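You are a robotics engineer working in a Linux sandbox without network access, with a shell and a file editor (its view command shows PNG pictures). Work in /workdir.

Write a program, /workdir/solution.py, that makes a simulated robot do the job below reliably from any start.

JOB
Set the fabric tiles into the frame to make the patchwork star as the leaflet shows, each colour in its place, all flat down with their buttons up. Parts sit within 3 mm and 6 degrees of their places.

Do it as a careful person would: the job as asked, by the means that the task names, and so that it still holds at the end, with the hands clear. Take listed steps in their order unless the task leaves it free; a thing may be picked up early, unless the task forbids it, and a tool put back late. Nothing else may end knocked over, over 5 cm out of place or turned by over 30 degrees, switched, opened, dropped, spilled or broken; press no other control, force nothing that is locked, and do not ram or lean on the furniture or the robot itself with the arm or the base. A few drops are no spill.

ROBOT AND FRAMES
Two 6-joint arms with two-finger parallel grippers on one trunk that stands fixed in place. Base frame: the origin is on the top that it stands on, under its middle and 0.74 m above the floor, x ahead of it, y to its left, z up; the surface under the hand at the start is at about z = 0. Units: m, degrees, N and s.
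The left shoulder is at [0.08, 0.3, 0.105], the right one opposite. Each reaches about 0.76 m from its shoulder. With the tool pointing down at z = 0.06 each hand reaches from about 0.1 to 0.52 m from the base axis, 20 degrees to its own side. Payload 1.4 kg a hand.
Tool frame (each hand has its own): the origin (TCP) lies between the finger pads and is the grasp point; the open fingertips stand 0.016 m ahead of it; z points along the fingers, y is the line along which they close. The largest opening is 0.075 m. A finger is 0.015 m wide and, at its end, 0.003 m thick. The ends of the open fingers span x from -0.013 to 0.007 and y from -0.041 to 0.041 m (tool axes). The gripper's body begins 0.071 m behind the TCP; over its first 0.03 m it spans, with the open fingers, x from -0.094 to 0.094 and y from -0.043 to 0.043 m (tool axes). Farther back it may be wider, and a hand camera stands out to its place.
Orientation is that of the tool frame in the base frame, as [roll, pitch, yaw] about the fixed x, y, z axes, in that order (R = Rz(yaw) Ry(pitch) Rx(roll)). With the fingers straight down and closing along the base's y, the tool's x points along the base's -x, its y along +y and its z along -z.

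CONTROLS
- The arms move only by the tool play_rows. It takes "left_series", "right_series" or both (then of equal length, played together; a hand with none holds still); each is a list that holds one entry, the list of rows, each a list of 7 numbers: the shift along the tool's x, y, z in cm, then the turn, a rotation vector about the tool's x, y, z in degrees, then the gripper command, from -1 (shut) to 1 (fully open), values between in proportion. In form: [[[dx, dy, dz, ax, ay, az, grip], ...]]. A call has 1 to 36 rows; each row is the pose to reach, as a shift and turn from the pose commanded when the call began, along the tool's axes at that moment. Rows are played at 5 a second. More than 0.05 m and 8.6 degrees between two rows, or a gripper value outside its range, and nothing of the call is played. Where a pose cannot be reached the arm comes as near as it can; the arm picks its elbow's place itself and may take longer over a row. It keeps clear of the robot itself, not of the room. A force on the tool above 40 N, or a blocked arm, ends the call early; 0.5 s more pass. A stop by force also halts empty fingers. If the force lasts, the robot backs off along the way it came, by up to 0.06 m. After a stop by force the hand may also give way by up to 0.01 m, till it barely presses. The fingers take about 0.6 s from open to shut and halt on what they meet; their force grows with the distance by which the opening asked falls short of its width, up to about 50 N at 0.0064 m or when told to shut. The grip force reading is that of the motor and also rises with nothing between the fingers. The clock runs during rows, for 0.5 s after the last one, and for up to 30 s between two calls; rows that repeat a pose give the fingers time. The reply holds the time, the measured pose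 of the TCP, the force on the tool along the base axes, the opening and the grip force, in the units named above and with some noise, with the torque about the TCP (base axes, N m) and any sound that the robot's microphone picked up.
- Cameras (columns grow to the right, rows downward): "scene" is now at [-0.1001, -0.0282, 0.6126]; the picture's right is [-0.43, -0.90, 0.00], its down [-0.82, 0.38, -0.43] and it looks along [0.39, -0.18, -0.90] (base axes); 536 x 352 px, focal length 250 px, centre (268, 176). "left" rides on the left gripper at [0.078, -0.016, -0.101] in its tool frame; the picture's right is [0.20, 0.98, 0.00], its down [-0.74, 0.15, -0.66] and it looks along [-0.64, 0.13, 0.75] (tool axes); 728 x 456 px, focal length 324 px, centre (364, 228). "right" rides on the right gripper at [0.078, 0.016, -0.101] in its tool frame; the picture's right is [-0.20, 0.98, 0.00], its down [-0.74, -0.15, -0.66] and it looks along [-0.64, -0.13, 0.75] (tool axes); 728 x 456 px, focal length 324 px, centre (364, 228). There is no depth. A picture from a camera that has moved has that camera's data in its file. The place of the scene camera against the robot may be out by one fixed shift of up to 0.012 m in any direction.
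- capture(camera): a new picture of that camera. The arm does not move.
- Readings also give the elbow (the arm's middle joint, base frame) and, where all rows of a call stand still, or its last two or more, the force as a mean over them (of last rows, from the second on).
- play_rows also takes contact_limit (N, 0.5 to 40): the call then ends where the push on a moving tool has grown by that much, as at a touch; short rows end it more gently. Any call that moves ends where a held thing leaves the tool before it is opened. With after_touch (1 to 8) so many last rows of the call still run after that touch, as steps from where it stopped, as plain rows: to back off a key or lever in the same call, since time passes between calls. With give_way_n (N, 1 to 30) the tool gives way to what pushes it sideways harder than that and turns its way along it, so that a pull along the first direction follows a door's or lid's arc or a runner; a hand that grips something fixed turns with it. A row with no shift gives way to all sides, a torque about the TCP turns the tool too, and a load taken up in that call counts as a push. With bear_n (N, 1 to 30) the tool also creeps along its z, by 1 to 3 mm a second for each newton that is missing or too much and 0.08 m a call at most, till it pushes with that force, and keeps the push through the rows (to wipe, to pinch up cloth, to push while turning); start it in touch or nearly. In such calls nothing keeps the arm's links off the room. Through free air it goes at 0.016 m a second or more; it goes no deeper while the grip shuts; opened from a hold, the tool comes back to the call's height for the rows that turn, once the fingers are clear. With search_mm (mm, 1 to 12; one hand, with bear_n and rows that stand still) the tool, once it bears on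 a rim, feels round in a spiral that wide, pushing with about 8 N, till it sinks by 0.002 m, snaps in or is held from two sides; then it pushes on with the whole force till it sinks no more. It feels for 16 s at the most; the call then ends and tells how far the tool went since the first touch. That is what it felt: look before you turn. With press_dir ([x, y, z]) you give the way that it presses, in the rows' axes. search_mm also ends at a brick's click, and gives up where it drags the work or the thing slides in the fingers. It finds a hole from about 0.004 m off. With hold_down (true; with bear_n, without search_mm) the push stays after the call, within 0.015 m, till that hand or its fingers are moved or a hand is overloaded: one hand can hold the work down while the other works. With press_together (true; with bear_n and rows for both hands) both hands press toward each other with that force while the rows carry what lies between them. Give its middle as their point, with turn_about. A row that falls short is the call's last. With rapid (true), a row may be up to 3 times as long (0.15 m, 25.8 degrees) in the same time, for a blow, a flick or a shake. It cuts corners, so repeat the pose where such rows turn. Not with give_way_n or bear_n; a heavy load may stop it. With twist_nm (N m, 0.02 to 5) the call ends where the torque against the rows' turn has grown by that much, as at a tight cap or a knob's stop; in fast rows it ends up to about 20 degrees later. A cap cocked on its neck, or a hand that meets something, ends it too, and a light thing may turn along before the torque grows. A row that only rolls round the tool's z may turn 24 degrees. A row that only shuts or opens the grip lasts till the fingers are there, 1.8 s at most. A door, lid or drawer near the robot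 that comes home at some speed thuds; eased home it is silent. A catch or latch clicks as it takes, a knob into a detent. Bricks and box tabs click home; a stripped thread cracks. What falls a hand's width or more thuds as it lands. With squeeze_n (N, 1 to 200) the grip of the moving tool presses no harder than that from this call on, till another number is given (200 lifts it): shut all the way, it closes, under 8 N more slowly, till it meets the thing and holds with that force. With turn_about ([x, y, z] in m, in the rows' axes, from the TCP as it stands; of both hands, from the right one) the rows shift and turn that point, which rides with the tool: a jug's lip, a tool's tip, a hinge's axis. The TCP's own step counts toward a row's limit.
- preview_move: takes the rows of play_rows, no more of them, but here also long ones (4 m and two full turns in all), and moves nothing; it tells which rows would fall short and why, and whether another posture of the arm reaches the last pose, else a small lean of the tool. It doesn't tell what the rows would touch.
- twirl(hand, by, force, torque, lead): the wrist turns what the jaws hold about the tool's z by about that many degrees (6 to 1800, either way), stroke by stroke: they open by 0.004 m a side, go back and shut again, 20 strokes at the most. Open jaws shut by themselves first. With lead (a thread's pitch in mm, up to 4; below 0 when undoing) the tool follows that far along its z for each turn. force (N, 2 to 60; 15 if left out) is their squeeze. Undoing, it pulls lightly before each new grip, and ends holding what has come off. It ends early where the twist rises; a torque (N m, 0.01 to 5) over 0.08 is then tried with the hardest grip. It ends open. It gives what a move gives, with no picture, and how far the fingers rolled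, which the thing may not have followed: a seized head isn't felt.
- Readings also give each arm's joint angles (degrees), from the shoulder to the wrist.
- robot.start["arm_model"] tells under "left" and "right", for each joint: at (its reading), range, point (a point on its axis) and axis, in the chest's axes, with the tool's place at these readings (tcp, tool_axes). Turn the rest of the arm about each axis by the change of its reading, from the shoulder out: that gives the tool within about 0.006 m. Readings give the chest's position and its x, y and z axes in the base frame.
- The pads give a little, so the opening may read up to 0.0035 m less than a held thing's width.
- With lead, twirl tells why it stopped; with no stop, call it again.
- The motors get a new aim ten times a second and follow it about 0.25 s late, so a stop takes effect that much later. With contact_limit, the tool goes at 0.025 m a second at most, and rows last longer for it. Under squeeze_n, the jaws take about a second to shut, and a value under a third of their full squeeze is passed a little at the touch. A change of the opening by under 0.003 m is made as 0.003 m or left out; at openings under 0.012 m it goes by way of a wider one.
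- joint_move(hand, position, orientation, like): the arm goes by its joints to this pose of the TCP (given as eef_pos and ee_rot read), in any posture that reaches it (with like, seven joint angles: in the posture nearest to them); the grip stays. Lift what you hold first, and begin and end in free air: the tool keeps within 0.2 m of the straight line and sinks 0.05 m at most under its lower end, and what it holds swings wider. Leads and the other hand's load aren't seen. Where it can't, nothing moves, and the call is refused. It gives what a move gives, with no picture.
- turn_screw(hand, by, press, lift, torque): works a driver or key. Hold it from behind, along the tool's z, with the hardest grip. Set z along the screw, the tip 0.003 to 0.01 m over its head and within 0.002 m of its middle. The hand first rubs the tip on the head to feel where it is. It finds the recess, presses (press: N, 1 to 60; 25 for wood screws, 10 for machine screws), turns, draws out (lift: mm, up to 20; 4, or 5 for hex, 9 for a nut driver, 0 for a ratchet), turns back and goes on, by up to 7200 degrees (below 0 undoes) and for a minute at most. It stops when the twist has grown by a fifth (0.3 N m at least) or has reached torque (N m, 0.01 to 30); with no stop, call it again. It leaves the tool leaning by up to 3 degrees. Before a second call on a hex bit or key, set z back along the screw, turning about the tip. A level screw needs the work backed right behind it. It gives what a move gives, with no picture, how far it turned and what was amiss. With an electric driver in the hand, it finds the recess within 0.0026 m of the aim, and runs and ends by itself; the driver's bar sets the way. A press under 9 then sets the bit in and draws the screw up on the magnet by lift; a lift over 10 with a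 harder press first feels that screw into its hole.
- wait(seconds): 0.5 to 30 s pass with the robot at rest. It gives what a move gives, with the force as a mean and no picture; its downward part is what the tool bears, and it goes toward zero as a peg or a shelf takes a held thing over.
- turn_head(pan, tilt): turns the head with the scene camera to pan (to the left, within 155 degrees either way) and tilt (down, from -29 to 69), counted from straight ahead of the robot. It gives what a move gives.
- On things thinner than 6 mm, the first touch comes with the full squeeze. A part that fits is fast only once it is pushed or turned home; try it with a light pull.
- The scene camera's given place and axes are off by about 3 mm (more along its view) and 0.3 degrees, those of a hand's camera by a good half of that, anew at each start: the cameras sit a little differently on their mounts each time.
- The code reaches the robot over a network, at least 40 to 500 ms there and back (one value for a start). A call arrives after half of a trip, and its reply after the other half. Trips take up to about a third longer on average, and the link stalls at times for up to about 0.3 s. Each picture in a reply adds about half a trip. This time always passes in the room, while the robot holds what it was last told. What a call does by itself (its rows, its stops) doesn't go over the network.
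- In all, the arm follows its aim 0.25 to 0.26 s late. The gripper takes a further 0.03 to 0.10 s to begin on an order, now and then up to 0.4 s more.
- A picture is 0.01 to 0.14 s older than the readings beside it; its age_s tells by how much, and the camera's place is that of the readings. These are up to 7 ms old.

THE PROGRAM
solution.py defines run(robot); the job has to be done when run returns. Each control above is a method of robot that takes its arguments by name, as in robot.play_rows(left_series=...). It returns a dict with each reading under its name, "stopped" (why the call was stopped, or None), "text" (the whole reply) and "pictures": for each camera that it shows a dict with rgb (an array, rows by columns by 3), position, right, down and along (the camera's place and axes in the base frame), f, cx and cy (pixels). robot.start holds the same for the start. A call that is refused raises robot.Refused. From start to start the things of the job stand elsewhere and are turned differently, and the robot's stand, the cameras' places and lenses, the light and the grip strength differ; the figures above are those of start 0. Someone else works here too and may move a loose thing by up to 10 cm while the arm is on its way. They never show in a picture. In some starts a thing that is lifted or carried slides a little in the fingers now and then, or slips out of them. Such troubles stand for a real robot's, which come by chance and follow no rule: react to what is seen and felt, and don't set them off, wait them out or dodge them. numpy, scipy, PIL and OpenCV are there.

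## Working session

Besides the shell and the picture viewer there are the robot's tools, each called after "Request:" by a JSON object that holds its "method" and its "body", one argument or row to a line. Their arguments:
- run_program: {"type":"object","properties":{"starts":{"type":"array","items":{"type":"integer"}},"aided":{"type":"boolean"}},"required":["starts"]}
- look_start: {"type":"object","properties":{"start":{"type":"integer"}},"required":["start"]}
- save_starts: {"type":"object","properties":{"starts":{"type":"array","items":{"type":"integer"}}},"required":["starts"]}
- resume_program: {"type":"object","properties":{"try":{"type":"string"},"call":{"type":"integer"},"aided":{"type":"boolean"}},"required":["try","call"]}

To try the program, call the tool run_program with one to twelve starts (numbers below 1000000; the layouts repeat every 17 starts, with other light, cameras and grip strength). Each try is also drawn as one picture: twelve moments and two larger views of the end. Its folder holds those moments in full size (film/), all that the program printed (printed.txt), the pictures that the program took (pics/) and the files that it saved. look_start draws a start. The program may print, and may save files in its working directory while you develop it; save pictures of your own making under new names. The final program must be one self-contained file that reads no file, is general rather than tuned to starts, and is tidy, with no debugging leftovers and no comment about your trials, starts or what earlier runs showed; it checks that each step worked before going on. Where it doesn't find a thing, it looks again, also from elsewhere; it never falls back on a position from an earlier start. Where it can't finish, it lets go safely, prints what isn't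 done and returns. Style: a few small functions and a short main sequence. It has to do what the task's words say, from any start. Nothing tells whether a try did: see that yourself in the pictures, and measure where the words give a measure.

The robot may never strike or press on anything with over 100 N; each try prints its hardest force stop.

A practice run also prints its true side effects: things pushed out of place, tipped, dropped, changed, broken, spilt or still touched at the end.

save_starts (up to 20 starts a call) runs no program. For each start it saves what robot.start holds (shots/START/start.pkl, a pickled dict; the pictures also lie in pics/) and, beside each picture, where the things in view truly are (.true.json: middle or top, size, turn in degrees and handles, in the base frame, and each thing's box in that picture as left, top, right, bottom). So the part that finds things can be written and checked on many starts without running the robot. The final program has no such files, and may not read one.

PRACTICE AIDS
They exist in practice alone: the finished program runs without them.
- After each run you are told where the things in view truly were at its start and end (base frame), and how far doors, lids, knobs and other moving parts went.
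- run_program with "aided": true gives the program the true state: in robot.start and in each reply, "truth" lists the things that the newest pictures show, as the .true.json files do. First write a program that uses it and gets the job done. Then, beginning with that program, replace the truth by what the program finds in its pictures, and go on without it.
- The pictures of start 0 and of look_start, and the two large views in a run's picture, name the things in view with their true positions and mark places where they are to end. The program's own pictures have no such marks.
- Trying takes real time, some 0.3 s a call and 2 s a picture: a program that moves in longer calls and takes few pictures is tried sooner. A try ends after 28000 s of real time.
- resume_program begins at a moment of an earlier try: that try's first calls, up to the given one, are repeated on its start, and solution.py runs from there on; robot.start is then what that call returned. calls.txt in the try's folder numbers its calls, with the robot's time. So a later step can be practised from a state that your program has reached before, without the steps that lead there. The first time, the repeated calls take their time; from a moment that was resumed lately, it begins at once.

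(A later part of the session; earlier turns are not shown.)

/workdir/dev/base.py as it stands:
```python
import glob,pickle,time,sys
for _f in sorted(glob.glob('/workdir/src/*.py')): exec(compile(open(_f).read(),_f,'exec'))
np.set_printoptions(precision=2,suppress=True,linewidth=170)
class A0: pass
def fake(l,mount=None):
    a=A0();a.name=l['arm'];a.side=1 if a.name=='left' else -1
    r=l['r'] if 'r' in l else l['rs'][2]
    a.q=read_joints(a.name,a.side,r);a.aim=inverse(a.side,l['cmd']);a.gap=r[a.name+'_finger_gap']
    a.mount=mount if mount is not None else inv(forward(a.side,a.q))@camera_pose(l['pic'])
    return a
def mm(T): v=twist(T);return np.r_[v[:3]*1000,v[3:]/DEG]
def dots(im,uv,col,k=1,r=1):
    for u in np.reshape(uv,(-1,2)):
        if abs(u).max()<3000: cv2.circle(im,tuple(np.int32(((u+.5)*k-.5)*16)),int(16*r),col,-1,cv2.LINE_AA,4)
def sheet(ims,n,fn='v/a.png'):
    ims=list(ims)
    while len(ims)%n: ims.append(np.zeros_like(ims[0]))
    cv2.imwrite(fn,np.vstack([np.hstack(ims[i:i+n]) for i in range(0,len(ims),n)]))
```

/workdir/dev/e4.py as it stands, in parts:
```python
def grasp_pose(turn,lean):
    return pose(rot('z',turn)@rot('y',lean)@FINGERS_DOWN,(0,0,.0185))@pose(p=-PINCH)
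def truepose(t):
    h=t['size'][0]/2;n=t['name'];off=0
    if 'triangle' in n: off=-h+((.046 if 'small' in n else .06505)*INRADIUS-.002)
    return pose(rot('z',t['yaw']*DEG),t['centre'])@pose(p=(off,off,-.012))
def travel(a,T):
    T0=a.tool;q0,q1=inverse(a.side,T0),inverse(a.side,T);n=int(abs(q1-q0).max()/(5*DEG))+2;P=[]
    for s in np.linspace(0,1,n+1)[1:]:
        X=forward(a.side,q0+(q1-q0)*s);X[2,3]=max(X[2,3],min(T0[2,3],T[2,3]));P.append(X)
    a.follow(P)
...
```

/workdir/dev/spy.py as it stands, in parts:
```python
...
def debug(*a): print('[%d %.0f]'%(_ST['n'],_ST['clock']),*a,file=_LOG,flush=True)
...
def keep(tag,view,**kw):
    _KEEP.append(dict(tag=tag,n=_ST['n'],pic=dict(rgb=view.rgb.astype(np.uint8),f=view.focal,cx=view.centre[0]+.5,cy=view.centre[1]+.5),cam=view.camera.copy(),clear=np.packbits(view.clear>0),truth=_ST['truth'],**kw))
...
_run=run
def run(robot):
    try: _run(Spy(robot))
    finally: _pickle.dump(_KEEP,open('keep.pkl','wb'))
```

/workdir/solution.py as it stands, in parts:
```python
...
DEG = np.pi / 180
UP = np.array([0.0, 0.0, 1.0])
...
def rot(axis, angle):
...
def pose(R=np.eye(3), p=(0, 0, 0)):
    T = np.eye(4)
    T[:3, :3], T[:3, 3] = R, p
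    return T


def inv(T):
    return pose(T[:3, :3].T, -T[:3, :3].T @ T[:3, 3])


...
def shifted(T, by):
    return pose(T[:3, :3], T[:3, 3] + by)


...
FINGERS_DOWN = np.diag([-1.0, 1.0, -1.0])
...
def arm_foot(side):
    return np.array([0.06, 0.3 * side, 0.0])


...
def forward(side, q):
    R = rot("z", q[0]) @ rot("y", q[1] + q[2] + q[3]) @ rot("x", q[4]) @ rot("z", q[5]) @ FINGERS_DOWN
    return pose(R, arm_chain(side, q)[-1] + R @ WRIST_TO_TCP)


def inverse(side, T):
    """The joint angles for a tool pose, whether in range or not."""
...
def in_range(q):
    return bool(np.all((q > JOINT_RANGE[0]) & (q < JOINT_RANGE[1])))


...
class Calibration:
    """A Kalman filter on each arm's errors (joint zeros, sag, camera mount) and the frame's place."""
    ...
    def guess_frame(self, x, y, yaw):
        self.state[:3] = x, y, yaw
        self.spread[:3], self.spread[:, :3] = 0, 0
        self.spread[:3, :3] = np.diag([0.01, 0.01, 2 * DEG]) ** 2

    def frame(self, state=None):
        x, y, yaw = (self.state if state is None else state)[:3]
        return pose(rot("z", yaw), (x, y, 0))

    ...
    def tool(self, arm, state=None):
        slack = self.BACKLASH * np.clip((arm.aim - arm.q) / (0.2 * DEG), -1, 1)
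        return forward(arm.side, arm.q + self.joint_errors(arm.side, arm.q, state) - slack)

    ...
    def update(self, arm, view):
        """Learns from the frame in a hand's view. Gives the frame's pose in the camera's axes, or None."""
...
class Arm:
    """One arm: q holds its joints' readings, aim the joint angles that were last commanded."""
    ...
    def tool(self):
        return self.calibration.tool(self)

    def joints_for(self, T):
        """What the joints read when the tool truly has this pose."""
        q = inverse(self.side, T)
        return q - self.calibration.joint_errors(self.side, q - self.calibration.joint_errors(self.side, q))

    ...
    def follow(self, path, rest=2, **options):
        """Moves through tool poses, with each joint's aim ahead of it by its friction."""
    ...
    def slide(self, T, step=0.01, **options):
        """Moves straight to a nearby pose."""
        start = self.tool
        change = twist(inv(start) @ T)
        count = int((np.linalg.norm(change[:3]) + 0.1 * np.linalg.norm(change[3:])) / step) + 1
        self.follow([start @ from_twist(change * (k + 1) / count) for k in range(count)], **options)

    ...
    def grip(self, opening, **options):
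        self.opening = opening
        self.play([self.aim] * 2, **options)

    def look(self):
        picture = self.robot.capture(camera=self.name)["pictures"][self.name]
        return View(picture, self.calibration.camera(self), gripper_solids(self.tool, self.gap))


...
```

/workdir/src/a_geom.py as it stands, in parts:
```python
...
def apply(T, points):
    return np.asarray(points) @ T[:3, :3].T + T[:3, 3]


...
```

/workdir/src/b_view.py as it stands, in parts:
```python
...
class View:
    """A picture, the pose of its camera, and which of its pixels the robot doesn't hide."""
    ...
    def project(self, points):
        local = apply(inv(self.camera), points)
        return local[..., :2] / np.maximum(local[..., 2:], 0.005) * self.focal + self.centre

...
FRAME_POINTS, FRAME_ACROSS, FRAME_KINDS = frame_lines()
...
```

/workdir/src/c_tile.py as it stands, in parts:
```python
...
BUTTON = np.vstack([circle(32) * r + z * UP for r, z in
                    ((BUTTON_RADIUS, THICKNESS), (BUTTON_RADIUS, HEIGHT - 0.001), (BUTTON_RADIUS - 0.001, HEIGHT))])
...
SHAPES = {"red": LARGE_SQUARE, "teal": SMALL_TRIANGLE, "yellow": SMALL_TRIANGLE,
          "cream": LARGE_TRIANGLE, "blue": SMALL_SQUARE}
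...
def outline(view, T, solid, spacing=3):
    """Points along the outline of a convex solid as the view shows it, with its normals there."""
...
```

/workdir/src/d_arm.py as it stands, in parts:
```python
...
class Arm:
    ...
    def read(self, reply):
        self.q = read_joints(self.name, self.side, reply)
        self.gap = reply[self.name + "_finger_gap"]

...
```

```bash
cd /workdir && ls runs/009_start4; grep -v settle runs/009_start4/debug.txt | cut -c1-170 | head -150
```

```text
calls.txt
debug.txt
film
film.png
keep.pkl
pics
printed.txt
solution.py
[6 12] cal [ 4.46 -9.69 -4.35 -2.61 -1.57 -1.2 ]
[8 17] cal [-3.22  0.06 -0.58  0.02  0.15  0.1 ]
[10 22] cal [ 0.26  0.87  1.2   0.07 -0.17 -0.22]
[12 28] cal [-2.24  0.41  0.44 -0.2   0.05  0.14]
[14 32] ===== left red [0.415, 0.198, 0.02]
[14 32] fit red [12.26  6.27  1.36 -0.17  0.21  0.06] 0.4
[18 39] at grasp [ 0.31  0.75 -0.1  -0.1  -0.27 -0.16] [-0.4, 1.0, 1.7]
[19 41] gap 0.0127 16.3 [1.1, 0.3, 3.4]
[20 41] fit red [-0.43 -3.57 -0.28  1.98  0.64 -0.27] 0.51
[22 44] fit red [-0.29  0.05 -0.25  0.19 -0.1   0.06] 0.51
[22 44] in hand [-1.03 -3.13 -0.25  2.5   0.8   0.13] 0.0127
[25 49] fit red [-0.81  0.38  0.14 -1.74 -0.51  0.32] 0.53
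[25 49] cal [ 0.   -0.09 -0.02  0.06 -0.21 -0.02]
[36 62] down [ 1.59  1.42 12.35  0.26  0.08  0.27] [1.1, -1.0, 5.0]
[37 64] down [ 1.61  0.65 10.65 -0.04  0.15  0.26] [3.9, -4.6, 10.2]
[42 69] fit red [-0.4  -0.72  5.25 -9.45  2.27  0.79] 0.45
[42 69] TRUE [-9.96  0.87  7.    0.    0.   -1.  ] 5 [0.319, 0.005, 0.009] -85.0
[44 73] ===== left teal [0.317, 0.394, 0.02]
[44 73] fit teal [-4.38 -1.24 -2.15 -0.18 -0.06 -0.2 ] 0.99
[46 77] at grasp [ 2.16 -2.64  1.99 -0.47 -0.81  0.01] [0.5, -0.5, 3.9]
[47 80] gap 0.013 16.5 [-0.4, -0.6, 5.2]
[48 80] fit teal [ 0.82  0.44  0.14 -0.29 -0.05 -3.  ] 0.92
[50 83] fit teal [ 0.14  0.6  -0.18  1.06 -0.22 -0.05] 0.88
[50 83] in hand [ 1.1   3.87 -3.22  1.26 -0.02 -3.13] 0.013
[53 89] fit teal [-0.71  0.22  0.16 -0.47 -0.44  2.6 ] 0.45
[53 89] cal [-0.28 -0.13 -0.57 -0.09  0.17  0.12]
[64 103] down [-1.84 -1.09 10.26 -0.5   0.54  0.12] [8.0, -5.4, 0.9]
[65 105] down [-1.64 -0.91  7.44 -0.3   0.37  0.12] [3.1, -0.4, 6.6]
[70 110] fit teal [-2.5   2.29  3.49  0.75  8.83  5.38] 0.65
[70 110] TRUE [ 0.42 -0.1   7.    0.    0.    6.  ] 11 [0.319, 0.005, 0.009] -85.0
[74 117] ===== left yellow [0.266, 0.317, 0.02]
[74 117] fit yellow [ 2.4   0.19 -7.67 -0.33  0.08  0.82] 0.92
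[78 124] at grasp [ 0.51 -0.36  7.22  0.15 -0.3  -0.05] [-0.3, 1.3, 9.7]
[79 128] gap 0.013 15.3 [-1.3, -0.3, 10.9]
[80 128] fit yellow [ 1.37 -1.97 -0.04 -0.46  0.02 -1.4 ] 0.83
[82 130] fit yellow [-0.26  0.29 -0.19 -1.89  1.06  0.39] 0.81
[82 130] in hand [ 0.6  -2.19 -8.1  -2.7   1.77 -1.37] 0.013
[85 136] fit yellow [ 0.04 -0.03  0.03 -0.33 -0.14 -0.28] 0.95
[85 136] cal [-0.01 -0.43 -0.56  0.06  0.18  0.12]
[95 148] down [-0.64 -0.05  9.28  0.    0.14  0.04] [0.6, 1.5, 2.5]
[96 150] down [-0.68 -0.59  2.62  0.05  0.11 -0.03] [0.4, 0.4, 3.1]
[101 155] fit yellow [ 0.63 -0.62 -2.08 -0.84 -1.52 -0.58] 0.95
[101 155] TRUE [-2.67  5.51 10.    0.    0.   -1.  ] 3 [0.319, 0.005, 0.009] -85.0
[103 159] ===== left blue [0.325, 0.185, 0.02]
[103 159] fit blue [-2.92  0.12 -1.56  0.36 -0.28 -0.37] 0.85
[106 164] at grasp [-0.94 -1.71  2.3  -0.14  0.1   0.11] [1.4, -0.3, 6.1]
[107 167] gap 0.013 16.3 [0.6, 0.2, 5.4]
[108 167] fit blue [ 1.67 -0.28 -0.27  1.15  0.55 -1.68] 0.8
[110 169] fit blue [ 0.23  3.3  -0.34  0.46  0.24 -0.59] 0.62
[110 169] in hand [ 2.5   4.53 -2.91  1.65  0.63 -2.63] 0.0129
[113 174] fit blue [-0.03  0.38 -0.07  0.62  0.6   0.96] 0.62
[113 174] cal [ 0.21  0.44  0.48  0.09 -0.1  -0.03]
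[117 179] down [-0.57 -0.38 10.8   0.01  0.1  -0.03] [0.2, -0.3, 4.2]
[118 181] down [-0.43 -0.52 10.46  0.03  0.08  0.02] [3.6, -1.6, 10.2]
[123 186] fit blue [-1.62  1.06  5.7   0.9   0.32  0.31] 0.68
[123 186] TRUE [-3.63 -3.95 12.    0.    0.    0.  ] 0 [0.319, 0.005, 0.009] -85.0
[125 190] ===== left cream [0.409, 0.363, 0.02]
[125 190] fit cream [ 5.42 -1.67 -5.14 -0.36  0.17 -0.04] 0.98
[128 195] at grasp [0.04 0.87 5.64 0.25 0.17 0.05] [3.6, 1.1, 7.9]
[129 198] gap 0.013 16.3 [2.2, 0.7, 8.3]
[130 198] fit cream [ 1.33  1.41  0.88 -0.17 -2.24  1.59] 0.54
[132 201] fit cream [ 0.37  0.63  0.75  0.34 -2.1   0.09] 0.97
[132 201] in hand [ 0.8   1.19 -3.74 -0.05 -3.68  1.64] 0.013
[135 206] fit cream [ 0.07  0.47  0.46  0.85 -0.51 -0.18] 0.94
[135 206] cal [ 0.29 -0.06 -0.39  0.04  0.04 -0.03]
[138 210] down [-0.39  0.16  8.4   0.07  0.17  0.27] [-0.9, 0.2, 2.5]
[139 211] down [-0.56 -0.12  3.69  0.05  0.23  0.28] [1.0, -2.0, 3.9]
[144 216] fit cream [-0.42 -3.69 -2.37 -3.69  0.1   0.42] 0.93
[144 216] TRUE [ 0.06  0.85  4.    0.    0.   -1.  ] 0 [0.319, 0.005, 0.009] -85.0
[146 220] ===== left teal [0.224, 0.168, 0.02]
[146 220] fit teal [-2.34 -1.2  -1.19  0.41  0.09  1.19] 0.86
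[149 225] at grasp [-1.44 -0.87  1.69 -0.22  0.29  0.02] [-0.2, 2.0, 4.3]
[150 228] gap 0.013 16.1 [2.1, -0.8, 6.0]
[151 228] fit teal [-0.27  1.28  0.13 -0.02  0.25  0.74] 0.94
[153 230] fit teal [ 0.28  0.77 -0.31 -0.61 -1.76 -0.79] 0.85
[153 230] in hand [ 2.83  1.67 -2.47 -0.72 -2.44  0.26] 0.013
[156 238] fit teal [ 0.53  0.57 -0.2  -0.72  0.23  1.02] 0.63
[156 238] cal [-0.16 -0.13 -0.49  0.13  0.14 -0.01]
[161 245] down [-1.4   0.67  8.42  0.04  0.42 -0.31] [-0.2, 1.5, 2.1]
[162 246] down [-0.6  -0.03  7.43 -0.15  0.23 -0.29] [2.6, 0.4, 6.7]
[167 251] fit teal [ 0.76  0.86  5.43  1.74 -1.57  0.15] 0.94
[167 251] TRUE [0.7  0.46 4.   0.   0.   0.  ] 0 [0.319, 0.005, 0.009] -85.0
[170 259] cal [ 8.1   2.95 -4.1   1.71 -4.58 -3.49]
[172 265] cal None
[174 270] cal [ 1.29  2.33  1.67 -1.53  3.06  0.8 ]
[176 276] cal None
[178 279] ===== right cream [0.481, -0.207, 0.02]
[178 279] fit cream [-1.23 -1.99 -0.51 -0.66  0.09  0.24] 0.92
[184 288] at grasp [ 0.48  0.15 -0.99  0.19 -0.01 -0.13] [0.8, -0.7, 3.2]
[185 290] gap 0.013 16.2 [-2.0, -2.1, 0.8]
[186 290] fit cream [ 1.55  1.04 -0.09 -0.58  0.6  -0.3 ] 0.96
[188 293] fit cream [-0.13 -0.11 -0.23 -0.48 -0.05  0.05] 0.81
[188 293] in hand [-0.31  0.58  2.44 -1.43  0.95 -0.15] 0.013
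[191 300] fit cream [ 0.09 -0.09  0.14 -0.08 -0.09  0.29] 0.41
[191 300] cal [ 0.2  -0.4   0.12 -1.54  1.43  0.46]
[195 306] down [ 0.38  0.94  8.03  0.21 -0.16  0.06] [-1.2, -0.8, 2.1]
[196 307] down [ 0.17  0.57  7.21  0.21 -0.55  0.02] [1.5, 3.0, 6.7]
[201 313] fit cream [-3.07 -5.79 -3.62 -1.16 -0.48  0.32] 0.78
[201 313] TRUE [ 1.53 -0.87  4.    0.    0.   -0.  ] 0 [0.319, 0.005, 0.009] -85.0
[203 316] ===== right blue [0.383, -0.246, 0.02]
[203 316] fit blue [-1.11  0.19 -0.99 -0.    0.56  0.42] 0.87
[206 322] at grasp [ 0.93 -0.83 -0.15  0.13  0.    0.09] [0.2, 0.3, 1.9]
[207 324] gap 0.013 16.1 [0.0, 0.8, 2.7]
[208 324] fit blue [ 0.24 -0.01 -0.06  0.01 -0.5   0.12] 0.74
[210 326] fit blue [-1.23  1.64 -0.55 -2.22 -3.23  1.46] 0.43
[210 326] in hand [-2.    2.72  0.75 -2.13 -3.68  1.49] 0.013
[213 331] fit blue [ 0.23  1.77 -0.18  1.    0.75 -1.  ] 0.6
[213 331] cal [-0.02 -1.34  2.2  -0.24  1.03  0.32]
[216 335] down [ 0.89 -1.62 13.03 -0.01 -0.26  0.02] [0.9, 0.8, 5.8]
[217 337] down [ 0.22 -0.83 11.43  0.22 -0.03  0.08] [2.2, 2.5, 10.0]
[222 343] fit blue [-2.88  2.63  2.06 -6.45  3.82 -3.87] 0.61
[222 343] TRUE [ 0.14 -1.29  8.    0.    0.   -2.  ] 12 [0.319, 0.005, 0.009] -85.0
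[224 348] ===== right cream [0.358, -0.397, 0.02]
[224 348] fit cream [ 1.55  0.11 -1.09 -0.04 -0.42  0.33] 0.95
[230 356] at grasp [-0.8   0.45 -0.62  0.01 -0.06  0.11] [0.6, 0.3, 3.5]
[231 359] gap 0.013 15.8 [0.6, -0.1, 2.1]
[232 359] fit cream [-0.57  0.62  0.21 -0.09 -0.09  0.87] 0.86
[234 361] fit cream [ 0.12 -0.13 -0.04 -0.16 -0.73 -0.47] 0.78
[234 361] in hand [ 0.51 -0.35  1.48 -0.37 -0.9   0.49] 0.013
[237 369] fit cream [-0.18  0.06  0.23  0.5  -0.15  0.36] 0.88
[237 369] cal [ 4.82 -0.3   0.45 -0.16  0.55  0.49]
[248 384] down [ 0.33 -0.4  11.3  -0.66  0.05 -0.01] [9.5, 7.1, 1.5]
[249 385] down [ 1.41 -0.42  5.63 -0.65 -0.25 -0.02] [8.5, 8.3, 0.9]
[254 391] fit cream [ 0.59  0.97  4.53  0.84 -0.11  0.41] 0.73
[254 391] TRUE [ 1.53 -0.87  4.    0.    0.    0.  ] 0 [0.319, 0.005, 0.009] -85.0
[256 397] ===== right teal [0.296, -0.321, 0.02]
[256 397] fit teal [ 0.7  -1.12 -4.23 -0.08 -0.06 -0.25] 0.92
[259 402] at grasp [ 2.73 -1.05  1.51 -0.09 -0.06 -0.  ] [-0.4, -0.4, 3.3]
[260 405] gap 0.013 16.5 [-1.4, -0.9, 3.8]
[261 405] fit teal [-0.31 -0.21  0.01 -0.34 -0.11  1.41] 0.7
[263 408] fit teal [-0.84 -1.23 -0.32 -2.85  1.23  2.8 ] 0.86
[263 408] in hand [-3.02 -1.09 -1.74 -3.32  1.08  4.36] 0.013
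[266 413] fit teal [-3.24 -0.07 -0.12 -0.5   0.1  -1.6 ] 0.65
[266 413] cal [ 0.42 -0.26  0.7  -0.08  0.36 -0.1 ]
[277 428] down [ 2.6   3.31 18.91  0.35 -0.53 -0.08] [6.8, 4.2, 12.0]
[278 430] down [ 3.08  3.34 18.77  0.03 -0.16 -0.2 ] [4.8, 3.4, 13.5]
[283 435] fit teal [ 2.95  6.4   5.33  2.33 -3.79 -2.44] 0.69
[283 435] TRUE [ 5.55  6.72 11.    0.    0.   -6.  ] 15 [0.319, 0.005, 0.009] -85.0
[285 440] ===== right blue [0.282, -0.434, 0.02]
[285 440] fit blue [ 2.24 -1.06 -1.91  0.26  0.28 -0.05] 0.77
[288 445] at grasp [-0.91  0.91  0.75 -0.3   0.19 -0.02] [-0.7, -0.9, 2.4]
[289 447] gap 0.0131 15.6 [1.4, -2.3, 4.7]
[290 447] fit blue [0.56 0.66 0.75 0.89 0.18 0.26] 0.88
[292 450] fit blue [-0.12  0.11 -0.08  0.46 -0.52 -0.53] 0.72
[292 450] in hand [ 1.15 -0.57  0.66  1.42 -0.33 -0.26] 0.013
[295 456] fit blue [-1.2   3.14 -0.04 -0.4  -0.96  0.6 ] 0.61
[295 456] cal [ 0.47 -0.49  1.75 -0.01  0.32  0.05]
[306 470] down [ 1.02 -0.95 10.03 -0.53 -0.37  0.03] [8.3, 6.6, 1.4]
[307 472] down [ 0.9  -1.18  8.78 -0.17 -0.14  0.05] [7.9, 6.4, 2.8]
[312 478] fit blue [-2.02  1.8   0.83  0.57  2.1   0.51] 0.98
```

```bash
cd /workdir && cat > dev/showkeep.py <<'E'
# usage: showkeep.py run tags(comma) [first last] [zoom half]
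exec(open('/workdir/dev/base.py').read())
K=pickle.load(open(sys.argv[1]+'/keep.pkl','rb'));tags=sys.argv[2].split(',')
K=[k for k in K if k['tag'] in tags]
a,b=(int(sys.argv[3]),int(sys.argv[4])) if len(sys.argv)>4 else (0,99)
half=int(sys.argv[5]) if len(sys.argv)>5 else 130
ims=[]
for k in K[a:b]:
    v=View(k['pic'],k['cam']);T=k.get('T');T=k['F']@k['S'] if T is None else T
    c=v.project(apply(T,[0,0,.012]));z=520/(2*half)
    M=np.array([[z,0,(half-c[0])*z],[0,z,(half-c[1])*z]])
    im=cv2.warpAffine(k['pic']['rgb'][...,::-1],M,(520,520),flags=cv2.INTER_CUBIC)
    d=lambda P,col:dots(im,v.project(P)*z+M[:,2],col,1,.8)
    for s in (SHAPES[k['col']].body,BUTTON): d(apply(T,outline(v,T,s,5)[0]),(255,255,255))
    if 'F' in k: d(apply(k['F'],FRAME_POINTS),(0,255,0))
    cv2.putText(im,'%s %d'%(k['tag'],k['n']),(5,20),0,.6,(0,255,255),2);ims.append(im)
sheet(ims,3)
E
python3 dev/showkeep.py runs/009_start4 look,shut,lift,over,entry,in 0 6 200
```

```text
(no output)
```

View /workdir/v/a.png

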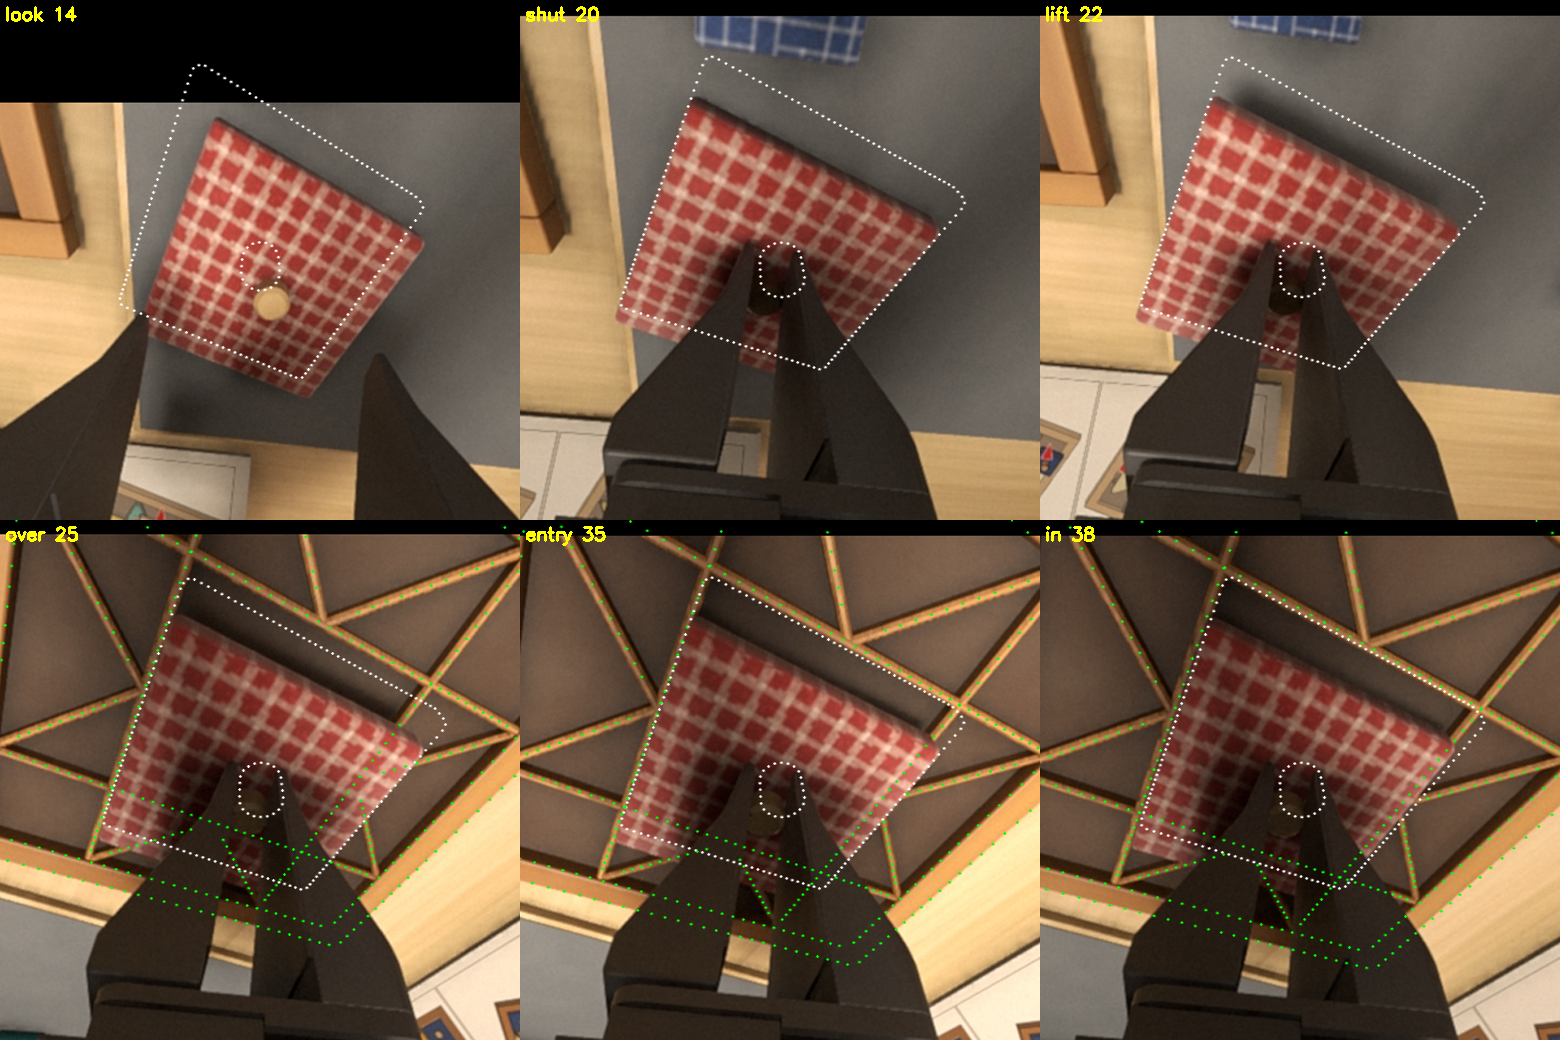

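```bash
cd /workdir && python3 dev/showkeep.py runs/009_start4 look,entry,after 3 12 100
```

```text
(no output)
```

View /workdir/v/a.png

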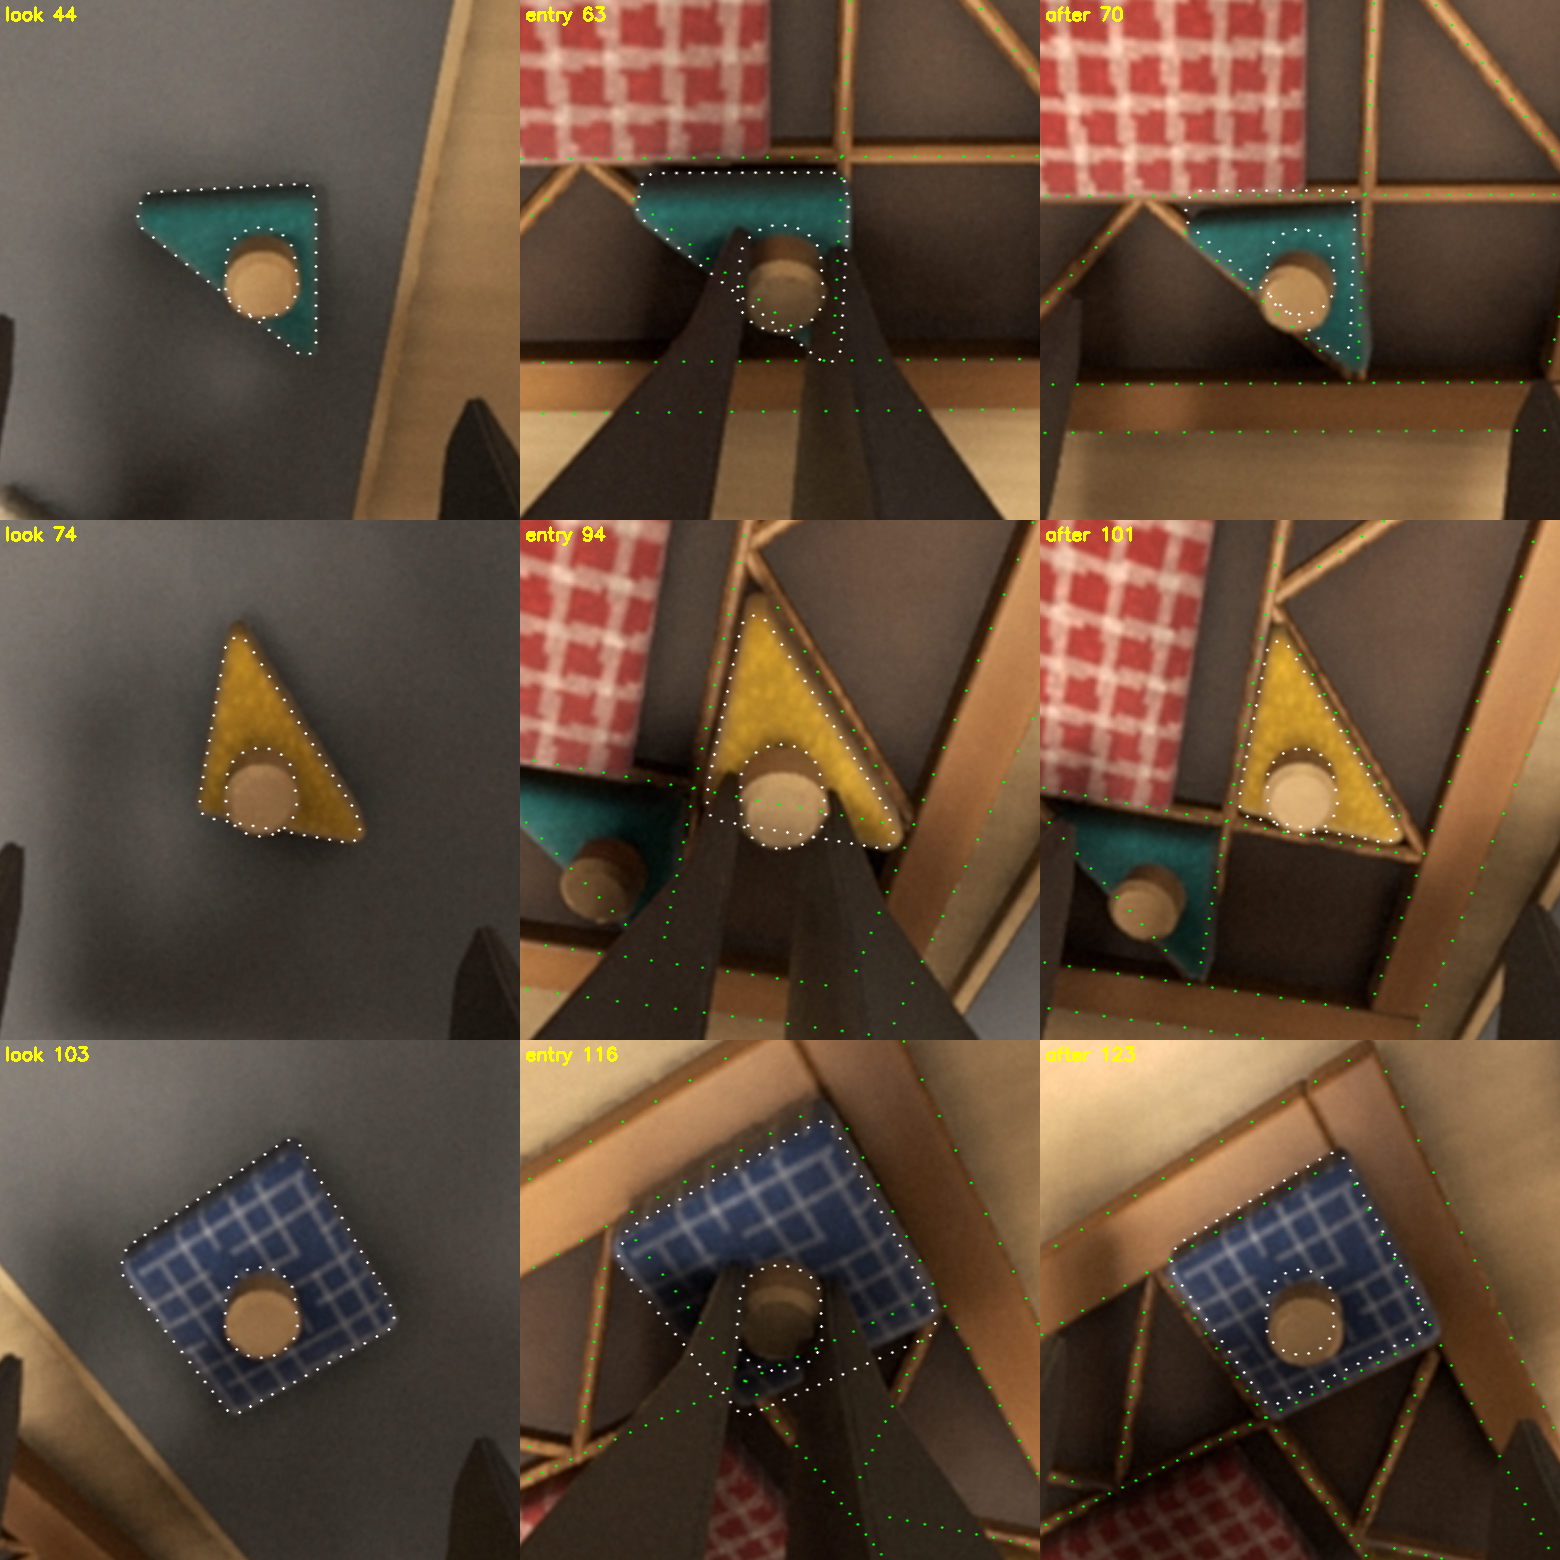

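```bash
cd /workdir && python3 - <<'E'
s=open('dev/e4.py').read()
head=s[:s.index('def run(robot)')]
open('dev/e5.py','w').write(head+'''
def run(robot):
    cal=Calibration();tr=robot.start['truth'];fr=[t for t in tr if 'frame' in t['name']][0]
    cal.guess_frame(*fr['centre'][:2],fr['yaw']*DEG)
    arms=[Arm(robot,n,cal) for n in ('left','right')]
    for a in arms:
        a.park=forward(a.side,np.array([10*a.side,-5,25,-20,0,0])*DEG);travel(a,a.park)
    for a in arms:
        c=cal.frame()[:3,3];d=c-arm_foot(a.side);az=np.arctan2(d[1],d[0])
        for roll,back in ((0,.1),(-80,.1),(0,.0),(80,.1)):
            R=rot('z',az+roll*DEG)@FINGERS_DOWN;T=pose(R,c+R[:,0]*back+[0,0,.08])
            if in_range(a.joints_for(T)):
                travel(a,T);v=a.look();cal.update(a,v)
        travel(a,a.park)
    a,b=arms
    def jmove(b,T): b.follow([forward(b.side,q) for q in np.linspace(inverse(b.side,b.tool),inverse(b.side,T),20)])
    P=np.array([.41,.11,.10]);d=P-arm_foot(-1);az=np.arctan2(d[1],d[0])
    R=rot('z',az)@rot('y',-90*DEG)@rot('z',90*DEG)@FINGERS_DOWN
    back=forward(-1,np.array([25,20,30,-140,0,90])*DEG)
    jmove(b,back)
    for z,s in ((.085,.0),(.085,.04)):
        Rb=rot('z',az)@rot('y',-75*DEG)@rot('z',90*DEG)@FINGERS_DOWN
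        T=pose(Rb,cal.frame()[:3,3]+[0,0,z])@pose(p=(-.04,0,-s));debug(in_range(b.joints_for(T)),b.joints_for(T)/DEG)
        b.opening=0;jmove(b,T);keep('rib',b.look(),F=cal.frame())
    jmove(b,back)
    for col,xy in (('red',[.415,.198]),('yellow',[.266,.317]),('cream',[.409,.363]),('blue',[.325,.185])):
        t=min(tr,key=lambda t:np.linalg.norm(np.subtract(t['centre'][:2],xy)));T0=truepose(t)
        G=min((grasp_pose(k*DEG,0) for k in range(0,360,90)),key=lambda G:abs(inverse(1,T0@G)[5]))
        a.opening=.04;travel(a,shifted(T0@G,.04*UP));a.slide(T0@G,.005);a.grip(0,squeeze_n=20);a.slide(shifted(a.tool,.07*UP))
        U=min((pose(rot('z',az+k*DEG),P) for k in range(0,360,90)),key=lambda U:abs(inverse(1,U@G)[5]-.8))
        travel(a,U@G)
        far=.045 if col=='red' else 0
        jmove(b,pose(R,P+[0,0,.008])@pose(p=(-.07,-.016,.025-far)))
        for k in (0,-45,-90,-135):
            travel(a,U@pose(rot('z',k*DEG))@G);keep('side',b.look(),col=col,T=a.tool@inv(G))
        jmove(b,back)
        travel(a,shifted(T0@G,.05*UP));a.slide(T0@G,.005);a.grip(.04);a.slide(shifted(a.tool,.05*UP))
''')
E
cat src/*.py dev/e5.py dev/spy.py > solution.py
```

```text
(no output)
```

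Request:
{"method": "run_program", "body": {
  "starts": [4],
  "aided": true
}}

```text
start 4: the program crashed; ended at 191 s after 77 calls; force stops 0; side effects: none; picture: runs/010_start4/film.png
truly, at the start (base frame, m): patchwork frame middle [0.319, 0.005, 0.009], turned -85.0 degrees; large square tile middle [0.415, 0.198, 0.02], turned 162.0 degrees; large triangle tile middle [0.499, 0.414, 0.02], turned -139.0 degrees; small triangle tile middle [0.317, 0.394, 0.02], turned -83.0 degrees; small triangle tile middle [0.266, 0.317, 0.02], turned 54.0 degrees; small square tile middle [0.325, 0.185, 0.02], turned -88.0 degrees; large triangle tile middle [0.409, 0.363, 0.02], turned 91.0 degrees; small triangle tile middle [0.224, 0.168, 0.02], turned -107.0 degrees; small square tile middle [0.191, 0.252, 0.017], turned 71.0 degrees; large triangle tile middle [0.481, -0.207, 0.02], turned -170.0 degrees; small triangle tile middle [0.156, -0.312, 0.012], turned -121.0 degrees; small square tile middle [0.383, -0.246, 0.02], turned -117.0 degrees; large triangle tile middle [0.358, -0.397, 0.02], turned 20.0 degrees; small triangle tile middle [0.296, -0.321, 0.02], turned -164.0 degrees; small triangle tile middle [0.143, -0.206, 0.012], turned 162.0 degrees; small square tile middle [0.282, -0.434, 0.02], turned 177.0 degrees
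truly, at the end (base frame, m): patchwork frame middle [0.319, 0.005, 0.009], turned -85.0 degrees; large square tile middle [0.305, 0.051, 0.029], turned -42.0 degrees; large triangle tile middle [0.499, 0.414, 0.02], turned -139.0 degrees; small triangle tile middle [0.317, 0.394, 0.02], turned -83.0 degrees; small triangle tile middle [0.266, 0.317, 0.02], turned 54.0 degrees; small square tile middle [0.325, 0.185, 0.02], turned -88.0 degrees; large triangle tile middle [0.409, 0.363, 0.02], turned 91.0 degrees; small triangle tile middle [0.224, 0.168, 0.02], turned -106.0 degrees; small triangle tile middle [0.197, 0.368, 0.019], turned -83.0 degrees; small square tile middle [0.191, 0.252, 0.017], turned 71.0 degrees; large triangle tile middle [0.481, -0.207, 0.02], turned -170.0 degrees; small triangle tile middle [0.153, -0.397, 0.012], turned 152.0 degrees; large triangle tile middle [0.358, -0.397, 0.02], turned 20.0 degrees; small triangle tile middle [0.143, -0.206, 0.012], turned 162.0 degrees; small square tile middle [0.282, -0.434, 0.02], turned 177.0 degrees; parts board middle [0.36, 0.285, 0.004], turned -90.0 degrees
Traceback (most recent call last):
  File "solution.py", line 724, in run
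    try: _run(Spy(robot))
         ~~~~^^^^^^^^^^^^
  File "solution.py", line 702, in run
    travel(a,shifted(T0@G,.05*UP));a.slide(T0@G,.005);a.grip(.04);a.slide(shifted(a.tool,.05*UP))
                                                                  ~~~~~~~^^^^^^^^^^^^^^^^^^^^^^^^
  File "solution.py", line 613, in slide
    self.follow([start @ from_twist(change * (k + 1) / count) for k in range(count)], **options)
    ~~~~~~~~~~~^^^^^^^^^^^^^^^^^^^^^^^^^^^^^^^^^^^^^^^^^^^^^^^^^^^^^^^^^^^^^^^^^^^^^^^^^^^^^^^^^
  File "solution.py", line 606, in follow
    self.play(aims + [aim] * rest, **options)
    ~~~~~~~~~^^^^^^^^^^^^^^^^^^^^^^^^^^^^^^^^
  File "solution.py", line 591, in play
    reply = self.robot.play_rows(**{self.name + "_series": [rows]}, **options)
  File "solution.py", line 714, in f
    try: o=getattr(s.r,k)(**kw)
           ~~~~~~~~~~~~~~^^^^^^
Refused: row 1 steps farther than a row can; nothing moved
```

```bash
cd /workdir && cat runs/010_start4/debug.txt | cut -c1-250 | tail; tail -5 runs/010_start4/calls.txt | cut -c1-200; cat > /tmp/a.py <<'E'
exec(open('/workdir/dev/base.py').read())
K=pickle.load(open('runs/010_start4/keep.pkl','rb'));print([(k['tag'],k['n']) for k in K])
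sheet([cv2.resize(k['pic']['rgb'][...,::-1],None,fx=.7,fy=.7) for k in K],3)
E
python3 /tmp/a.py
```

```text
[61 174] TEXT play_rows ['left hand out of reach, approached as far as the arm can: row 3 (row 3: joint 6 at its end (1 is at the shoulder); short by 0.006 m and 3.0 degrees)']
[63 175] TEXT play_rows ['left hand out of reach, approached as far as the arm can: row 1 (row 1: joint 6 at its end (1 is at the shoulder); short by 0.007 m and 7.0 degrees)']
[65 176] TEXT play_rows ['left hand out of reach, approached as far as the arm can: row 1 (row 1: joint 6 at its end (1 is at the shoulder); short by 0.007 m and 7.0 degrees)']
[68 179] TEXT play_rows ['left hand out of reach, approached as far as the arm can: row 2 (row 2: joint 6 at its end (1 is at the shoulder); short by 0.01 m and 10.0 degrees)']
[71 184] TEXT play_rows ['right hand out of reach, approached as far as the arm can: row 4 (row 4: the arm would meet the other arm; short by 0.006 m and 1.0 degrees)']
[72 185] TEXT play_rows ['left hand out of reach, approached as far as the arm can: row 1 (row 1: the arm would meet the other arm; short by 0.009 m and 8.0 degrees)']
[73 186] TEXT play_rows ['left hand out of reach, approached as far as the arm can: row 1 (row 1: joint 4 at its end (1 is at the shoulder); short by 0.019 m and 5.0 degrees)']
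[74 188] TEXT play_rows ['left hand out of reach, approached as far as the arm can: row 7 (row 7: the arm would meet the other arm; short by 0.006 m and 1.0 degrees)']
[75 189] TEXT play_rows ['left hand out of reach, approached as far as the arm can: row 2 (row 2: the arm would meet the other arm; short by 0.006 m and 2.0 degrees)']
[76 191] REFUSED play_rows row 1 steps farther than a row can; nothing moved
72 185.2 s play_rows
73 186.1 s play_rows
74 188.2 s play_rows
75 189.4 s play_rows
76 190.7 s play_rows
[('rib', 25), ('rib', 27), ('side', 36), ('side', 38), ('side', 40), ('side', 43), ('side', 62), ('side', 64), ('side', 67), ('side', 70)]
```

View /workdir/v/a.png

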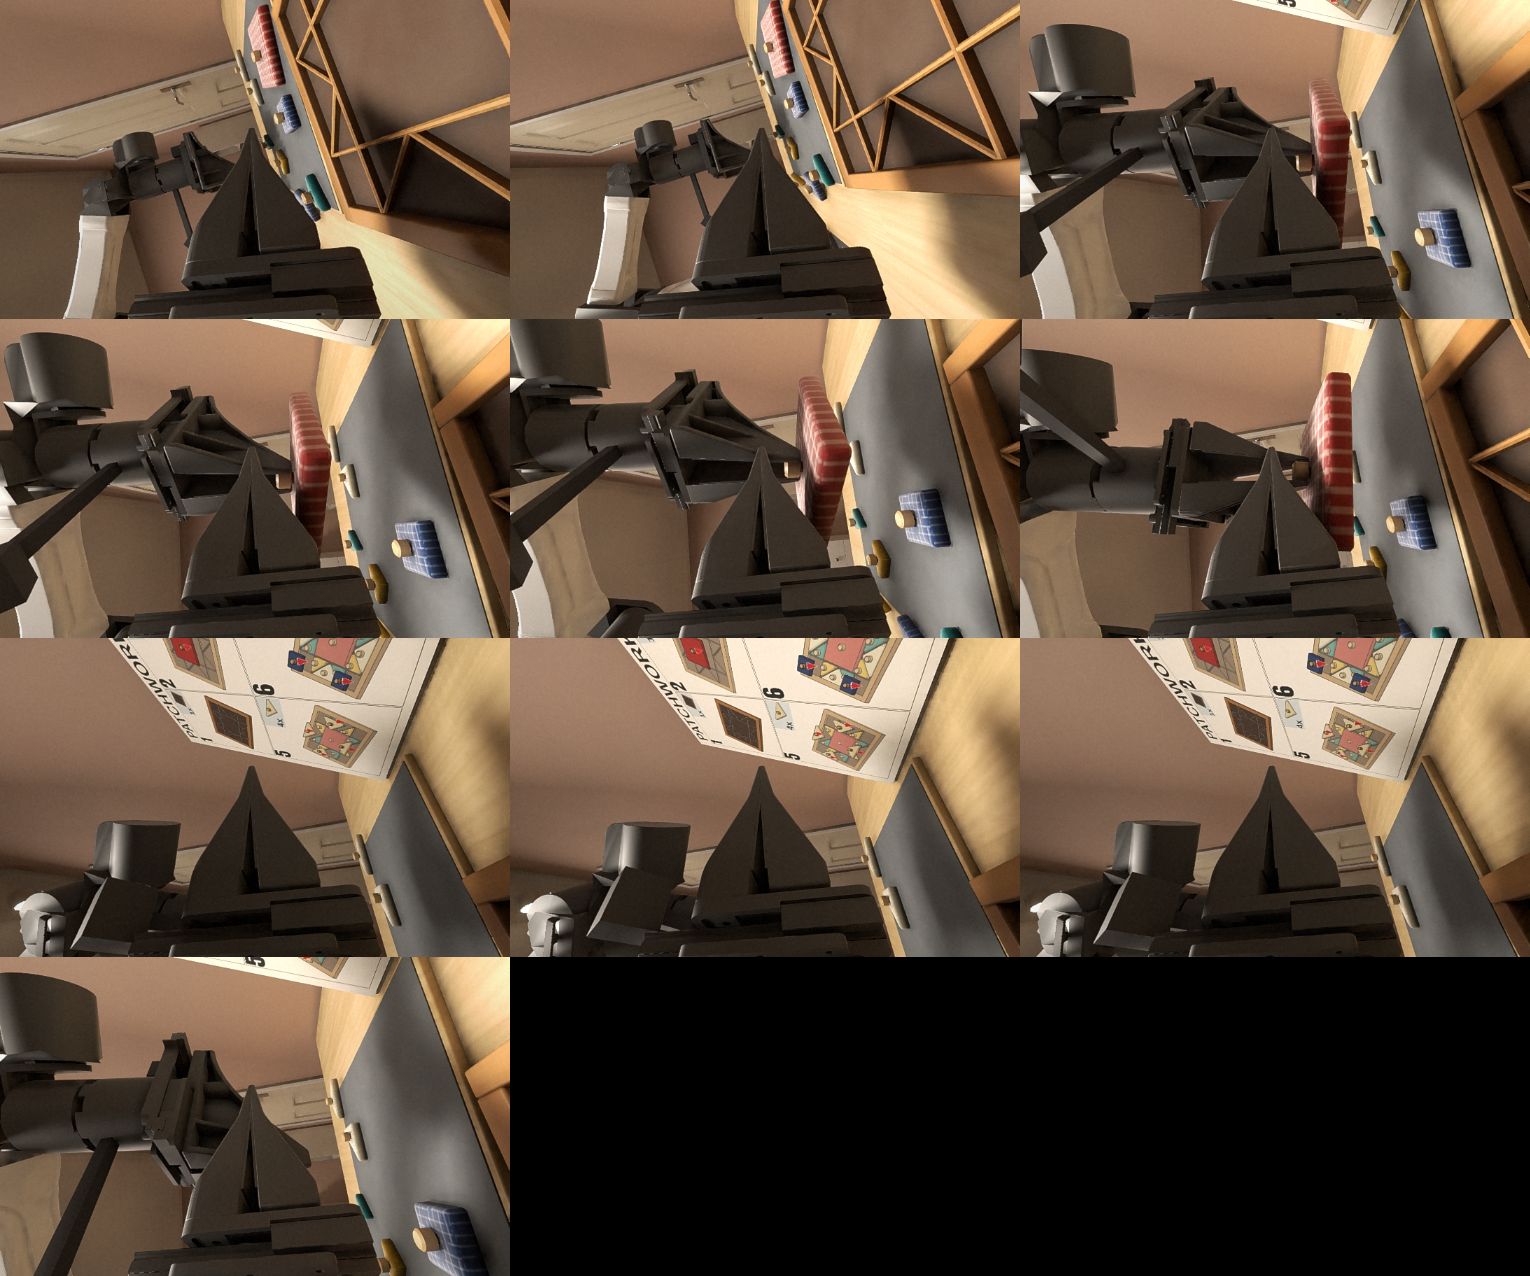

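```bash
cd /workdir && head -14 runs/010_start4/debug.txt | cut -c1-220; cat > /tmp/a.py <<'E'
exec(open('/workdir/dev/base.py').read())
K=pickle.load(open('runs/010_start4/keep.pkl','rb'))
def crop(i,x,y,w=130): return cv2.resize(np.ascontiguousarray(np.rot90(K[i]['pic']['rgb'][y:y+w,x:x+w,::-1],-1)),(520,520),interpolation=cv2.INTER_CUBIC)
g=lambda im:(255*(im/255.)**.7).astype(np.uint8)
sheet([g(x) for x in [crop(2,370,150),crop(4,370,150),crop(5,380,60),crop(4,520,220),crop(1,580,20),crop(1,480,110)]],3)
E
python3 /tmp/a.py
```

```text
[23 65] True [  69.15    7.92   65.81 -148.84  -19.68   82.97]
[25 70] True [  72.61   -2.77   72.89 -144.84  -23.05   81.94]
[37 105] TEXT play_rows ['left hand out of reach, approached as far as the arm can: row 2 (row 2: joint 4 at its end (1 is at the shoulder); short by 0.005 m and 3.0 degrees)']
[39 109] TEXT play_rows ['left hand out of reach, approached as far as the arm can: row 13 (row 13: joint 4 at its end (1 is at the shoulder); short by 0.003 m and 5.0 degrees)']
[41 112] TEXT play_rows ['left hand out of reach, approached as far as the arm can: row 8 (row 8: joint 4, 6 at its end (1 is at the shoulder); short by 0.007 m and 9.0 degrees)']
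[45 119] TEXT play_rows ['left hand out of reach, approached as far as the arm can: row 1 (row 1: joint 4, 6 at its end (1 is at the shoulder); short by 0.008 m and 7.0 degrees)']
[47 125] TEXT play_rows ['left hand out of reach, approached as far as the arm can: row 7 (row 7: joint 6 at its end (1 is at the shoulder); short by 0.007 m and 3.0 degrees)']
[50 133] TEXT play_rows ['left hand out of reach, approached as far as the arm can: row 6 (row 6: joint 4 at its end (1 is at the shoulder); short by 0.029 m and 5.0 degrees)']
[51 134] TEXT play_rows ['left hand out of reach, approached as far as the arm can: row 3 (row 3: joint 4, 6 at its end (1 is at the shoulder); short by 0.016 m and 6.0 degrees)']
[53 137] TEXT play_rows ['left hand out of reach, approached as far as the arm can: row 1 (row 1: joint 4, 6 at its end (1 is at the shoulder); short by 0.008 m and 4.0 degrees)']
[58 163] TEXT play_rows ['left hand out of reach, approached as far as the arm can: row 6 (row 6: joint 4 at its end (1 is at the shoulder); short by 0.007 m and 0.0 degrees)']
[61 174] TEXT play_rows ['left hand out of reach, approached as far as the arm can: row 3 (row 3: joint 6 at its end (1 is at the shoulder); short by 0.006 m and 3.0 degrees)']
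[63 175] TEXT play_rows ['left hand out of reach, approached as far as the arm can: row 1 (row 1: joint 6 at its end (1 is at the shoulder); short by 0.007 m and 7.0 degrees)']
[65 176] TEXT play_rows ['left hand out of reach, approached as far as the arm can: row 1 (row 1: joint 6 at its end (1 is at the shoulder); short by 0.007 m and 7.0 degrees)']
```

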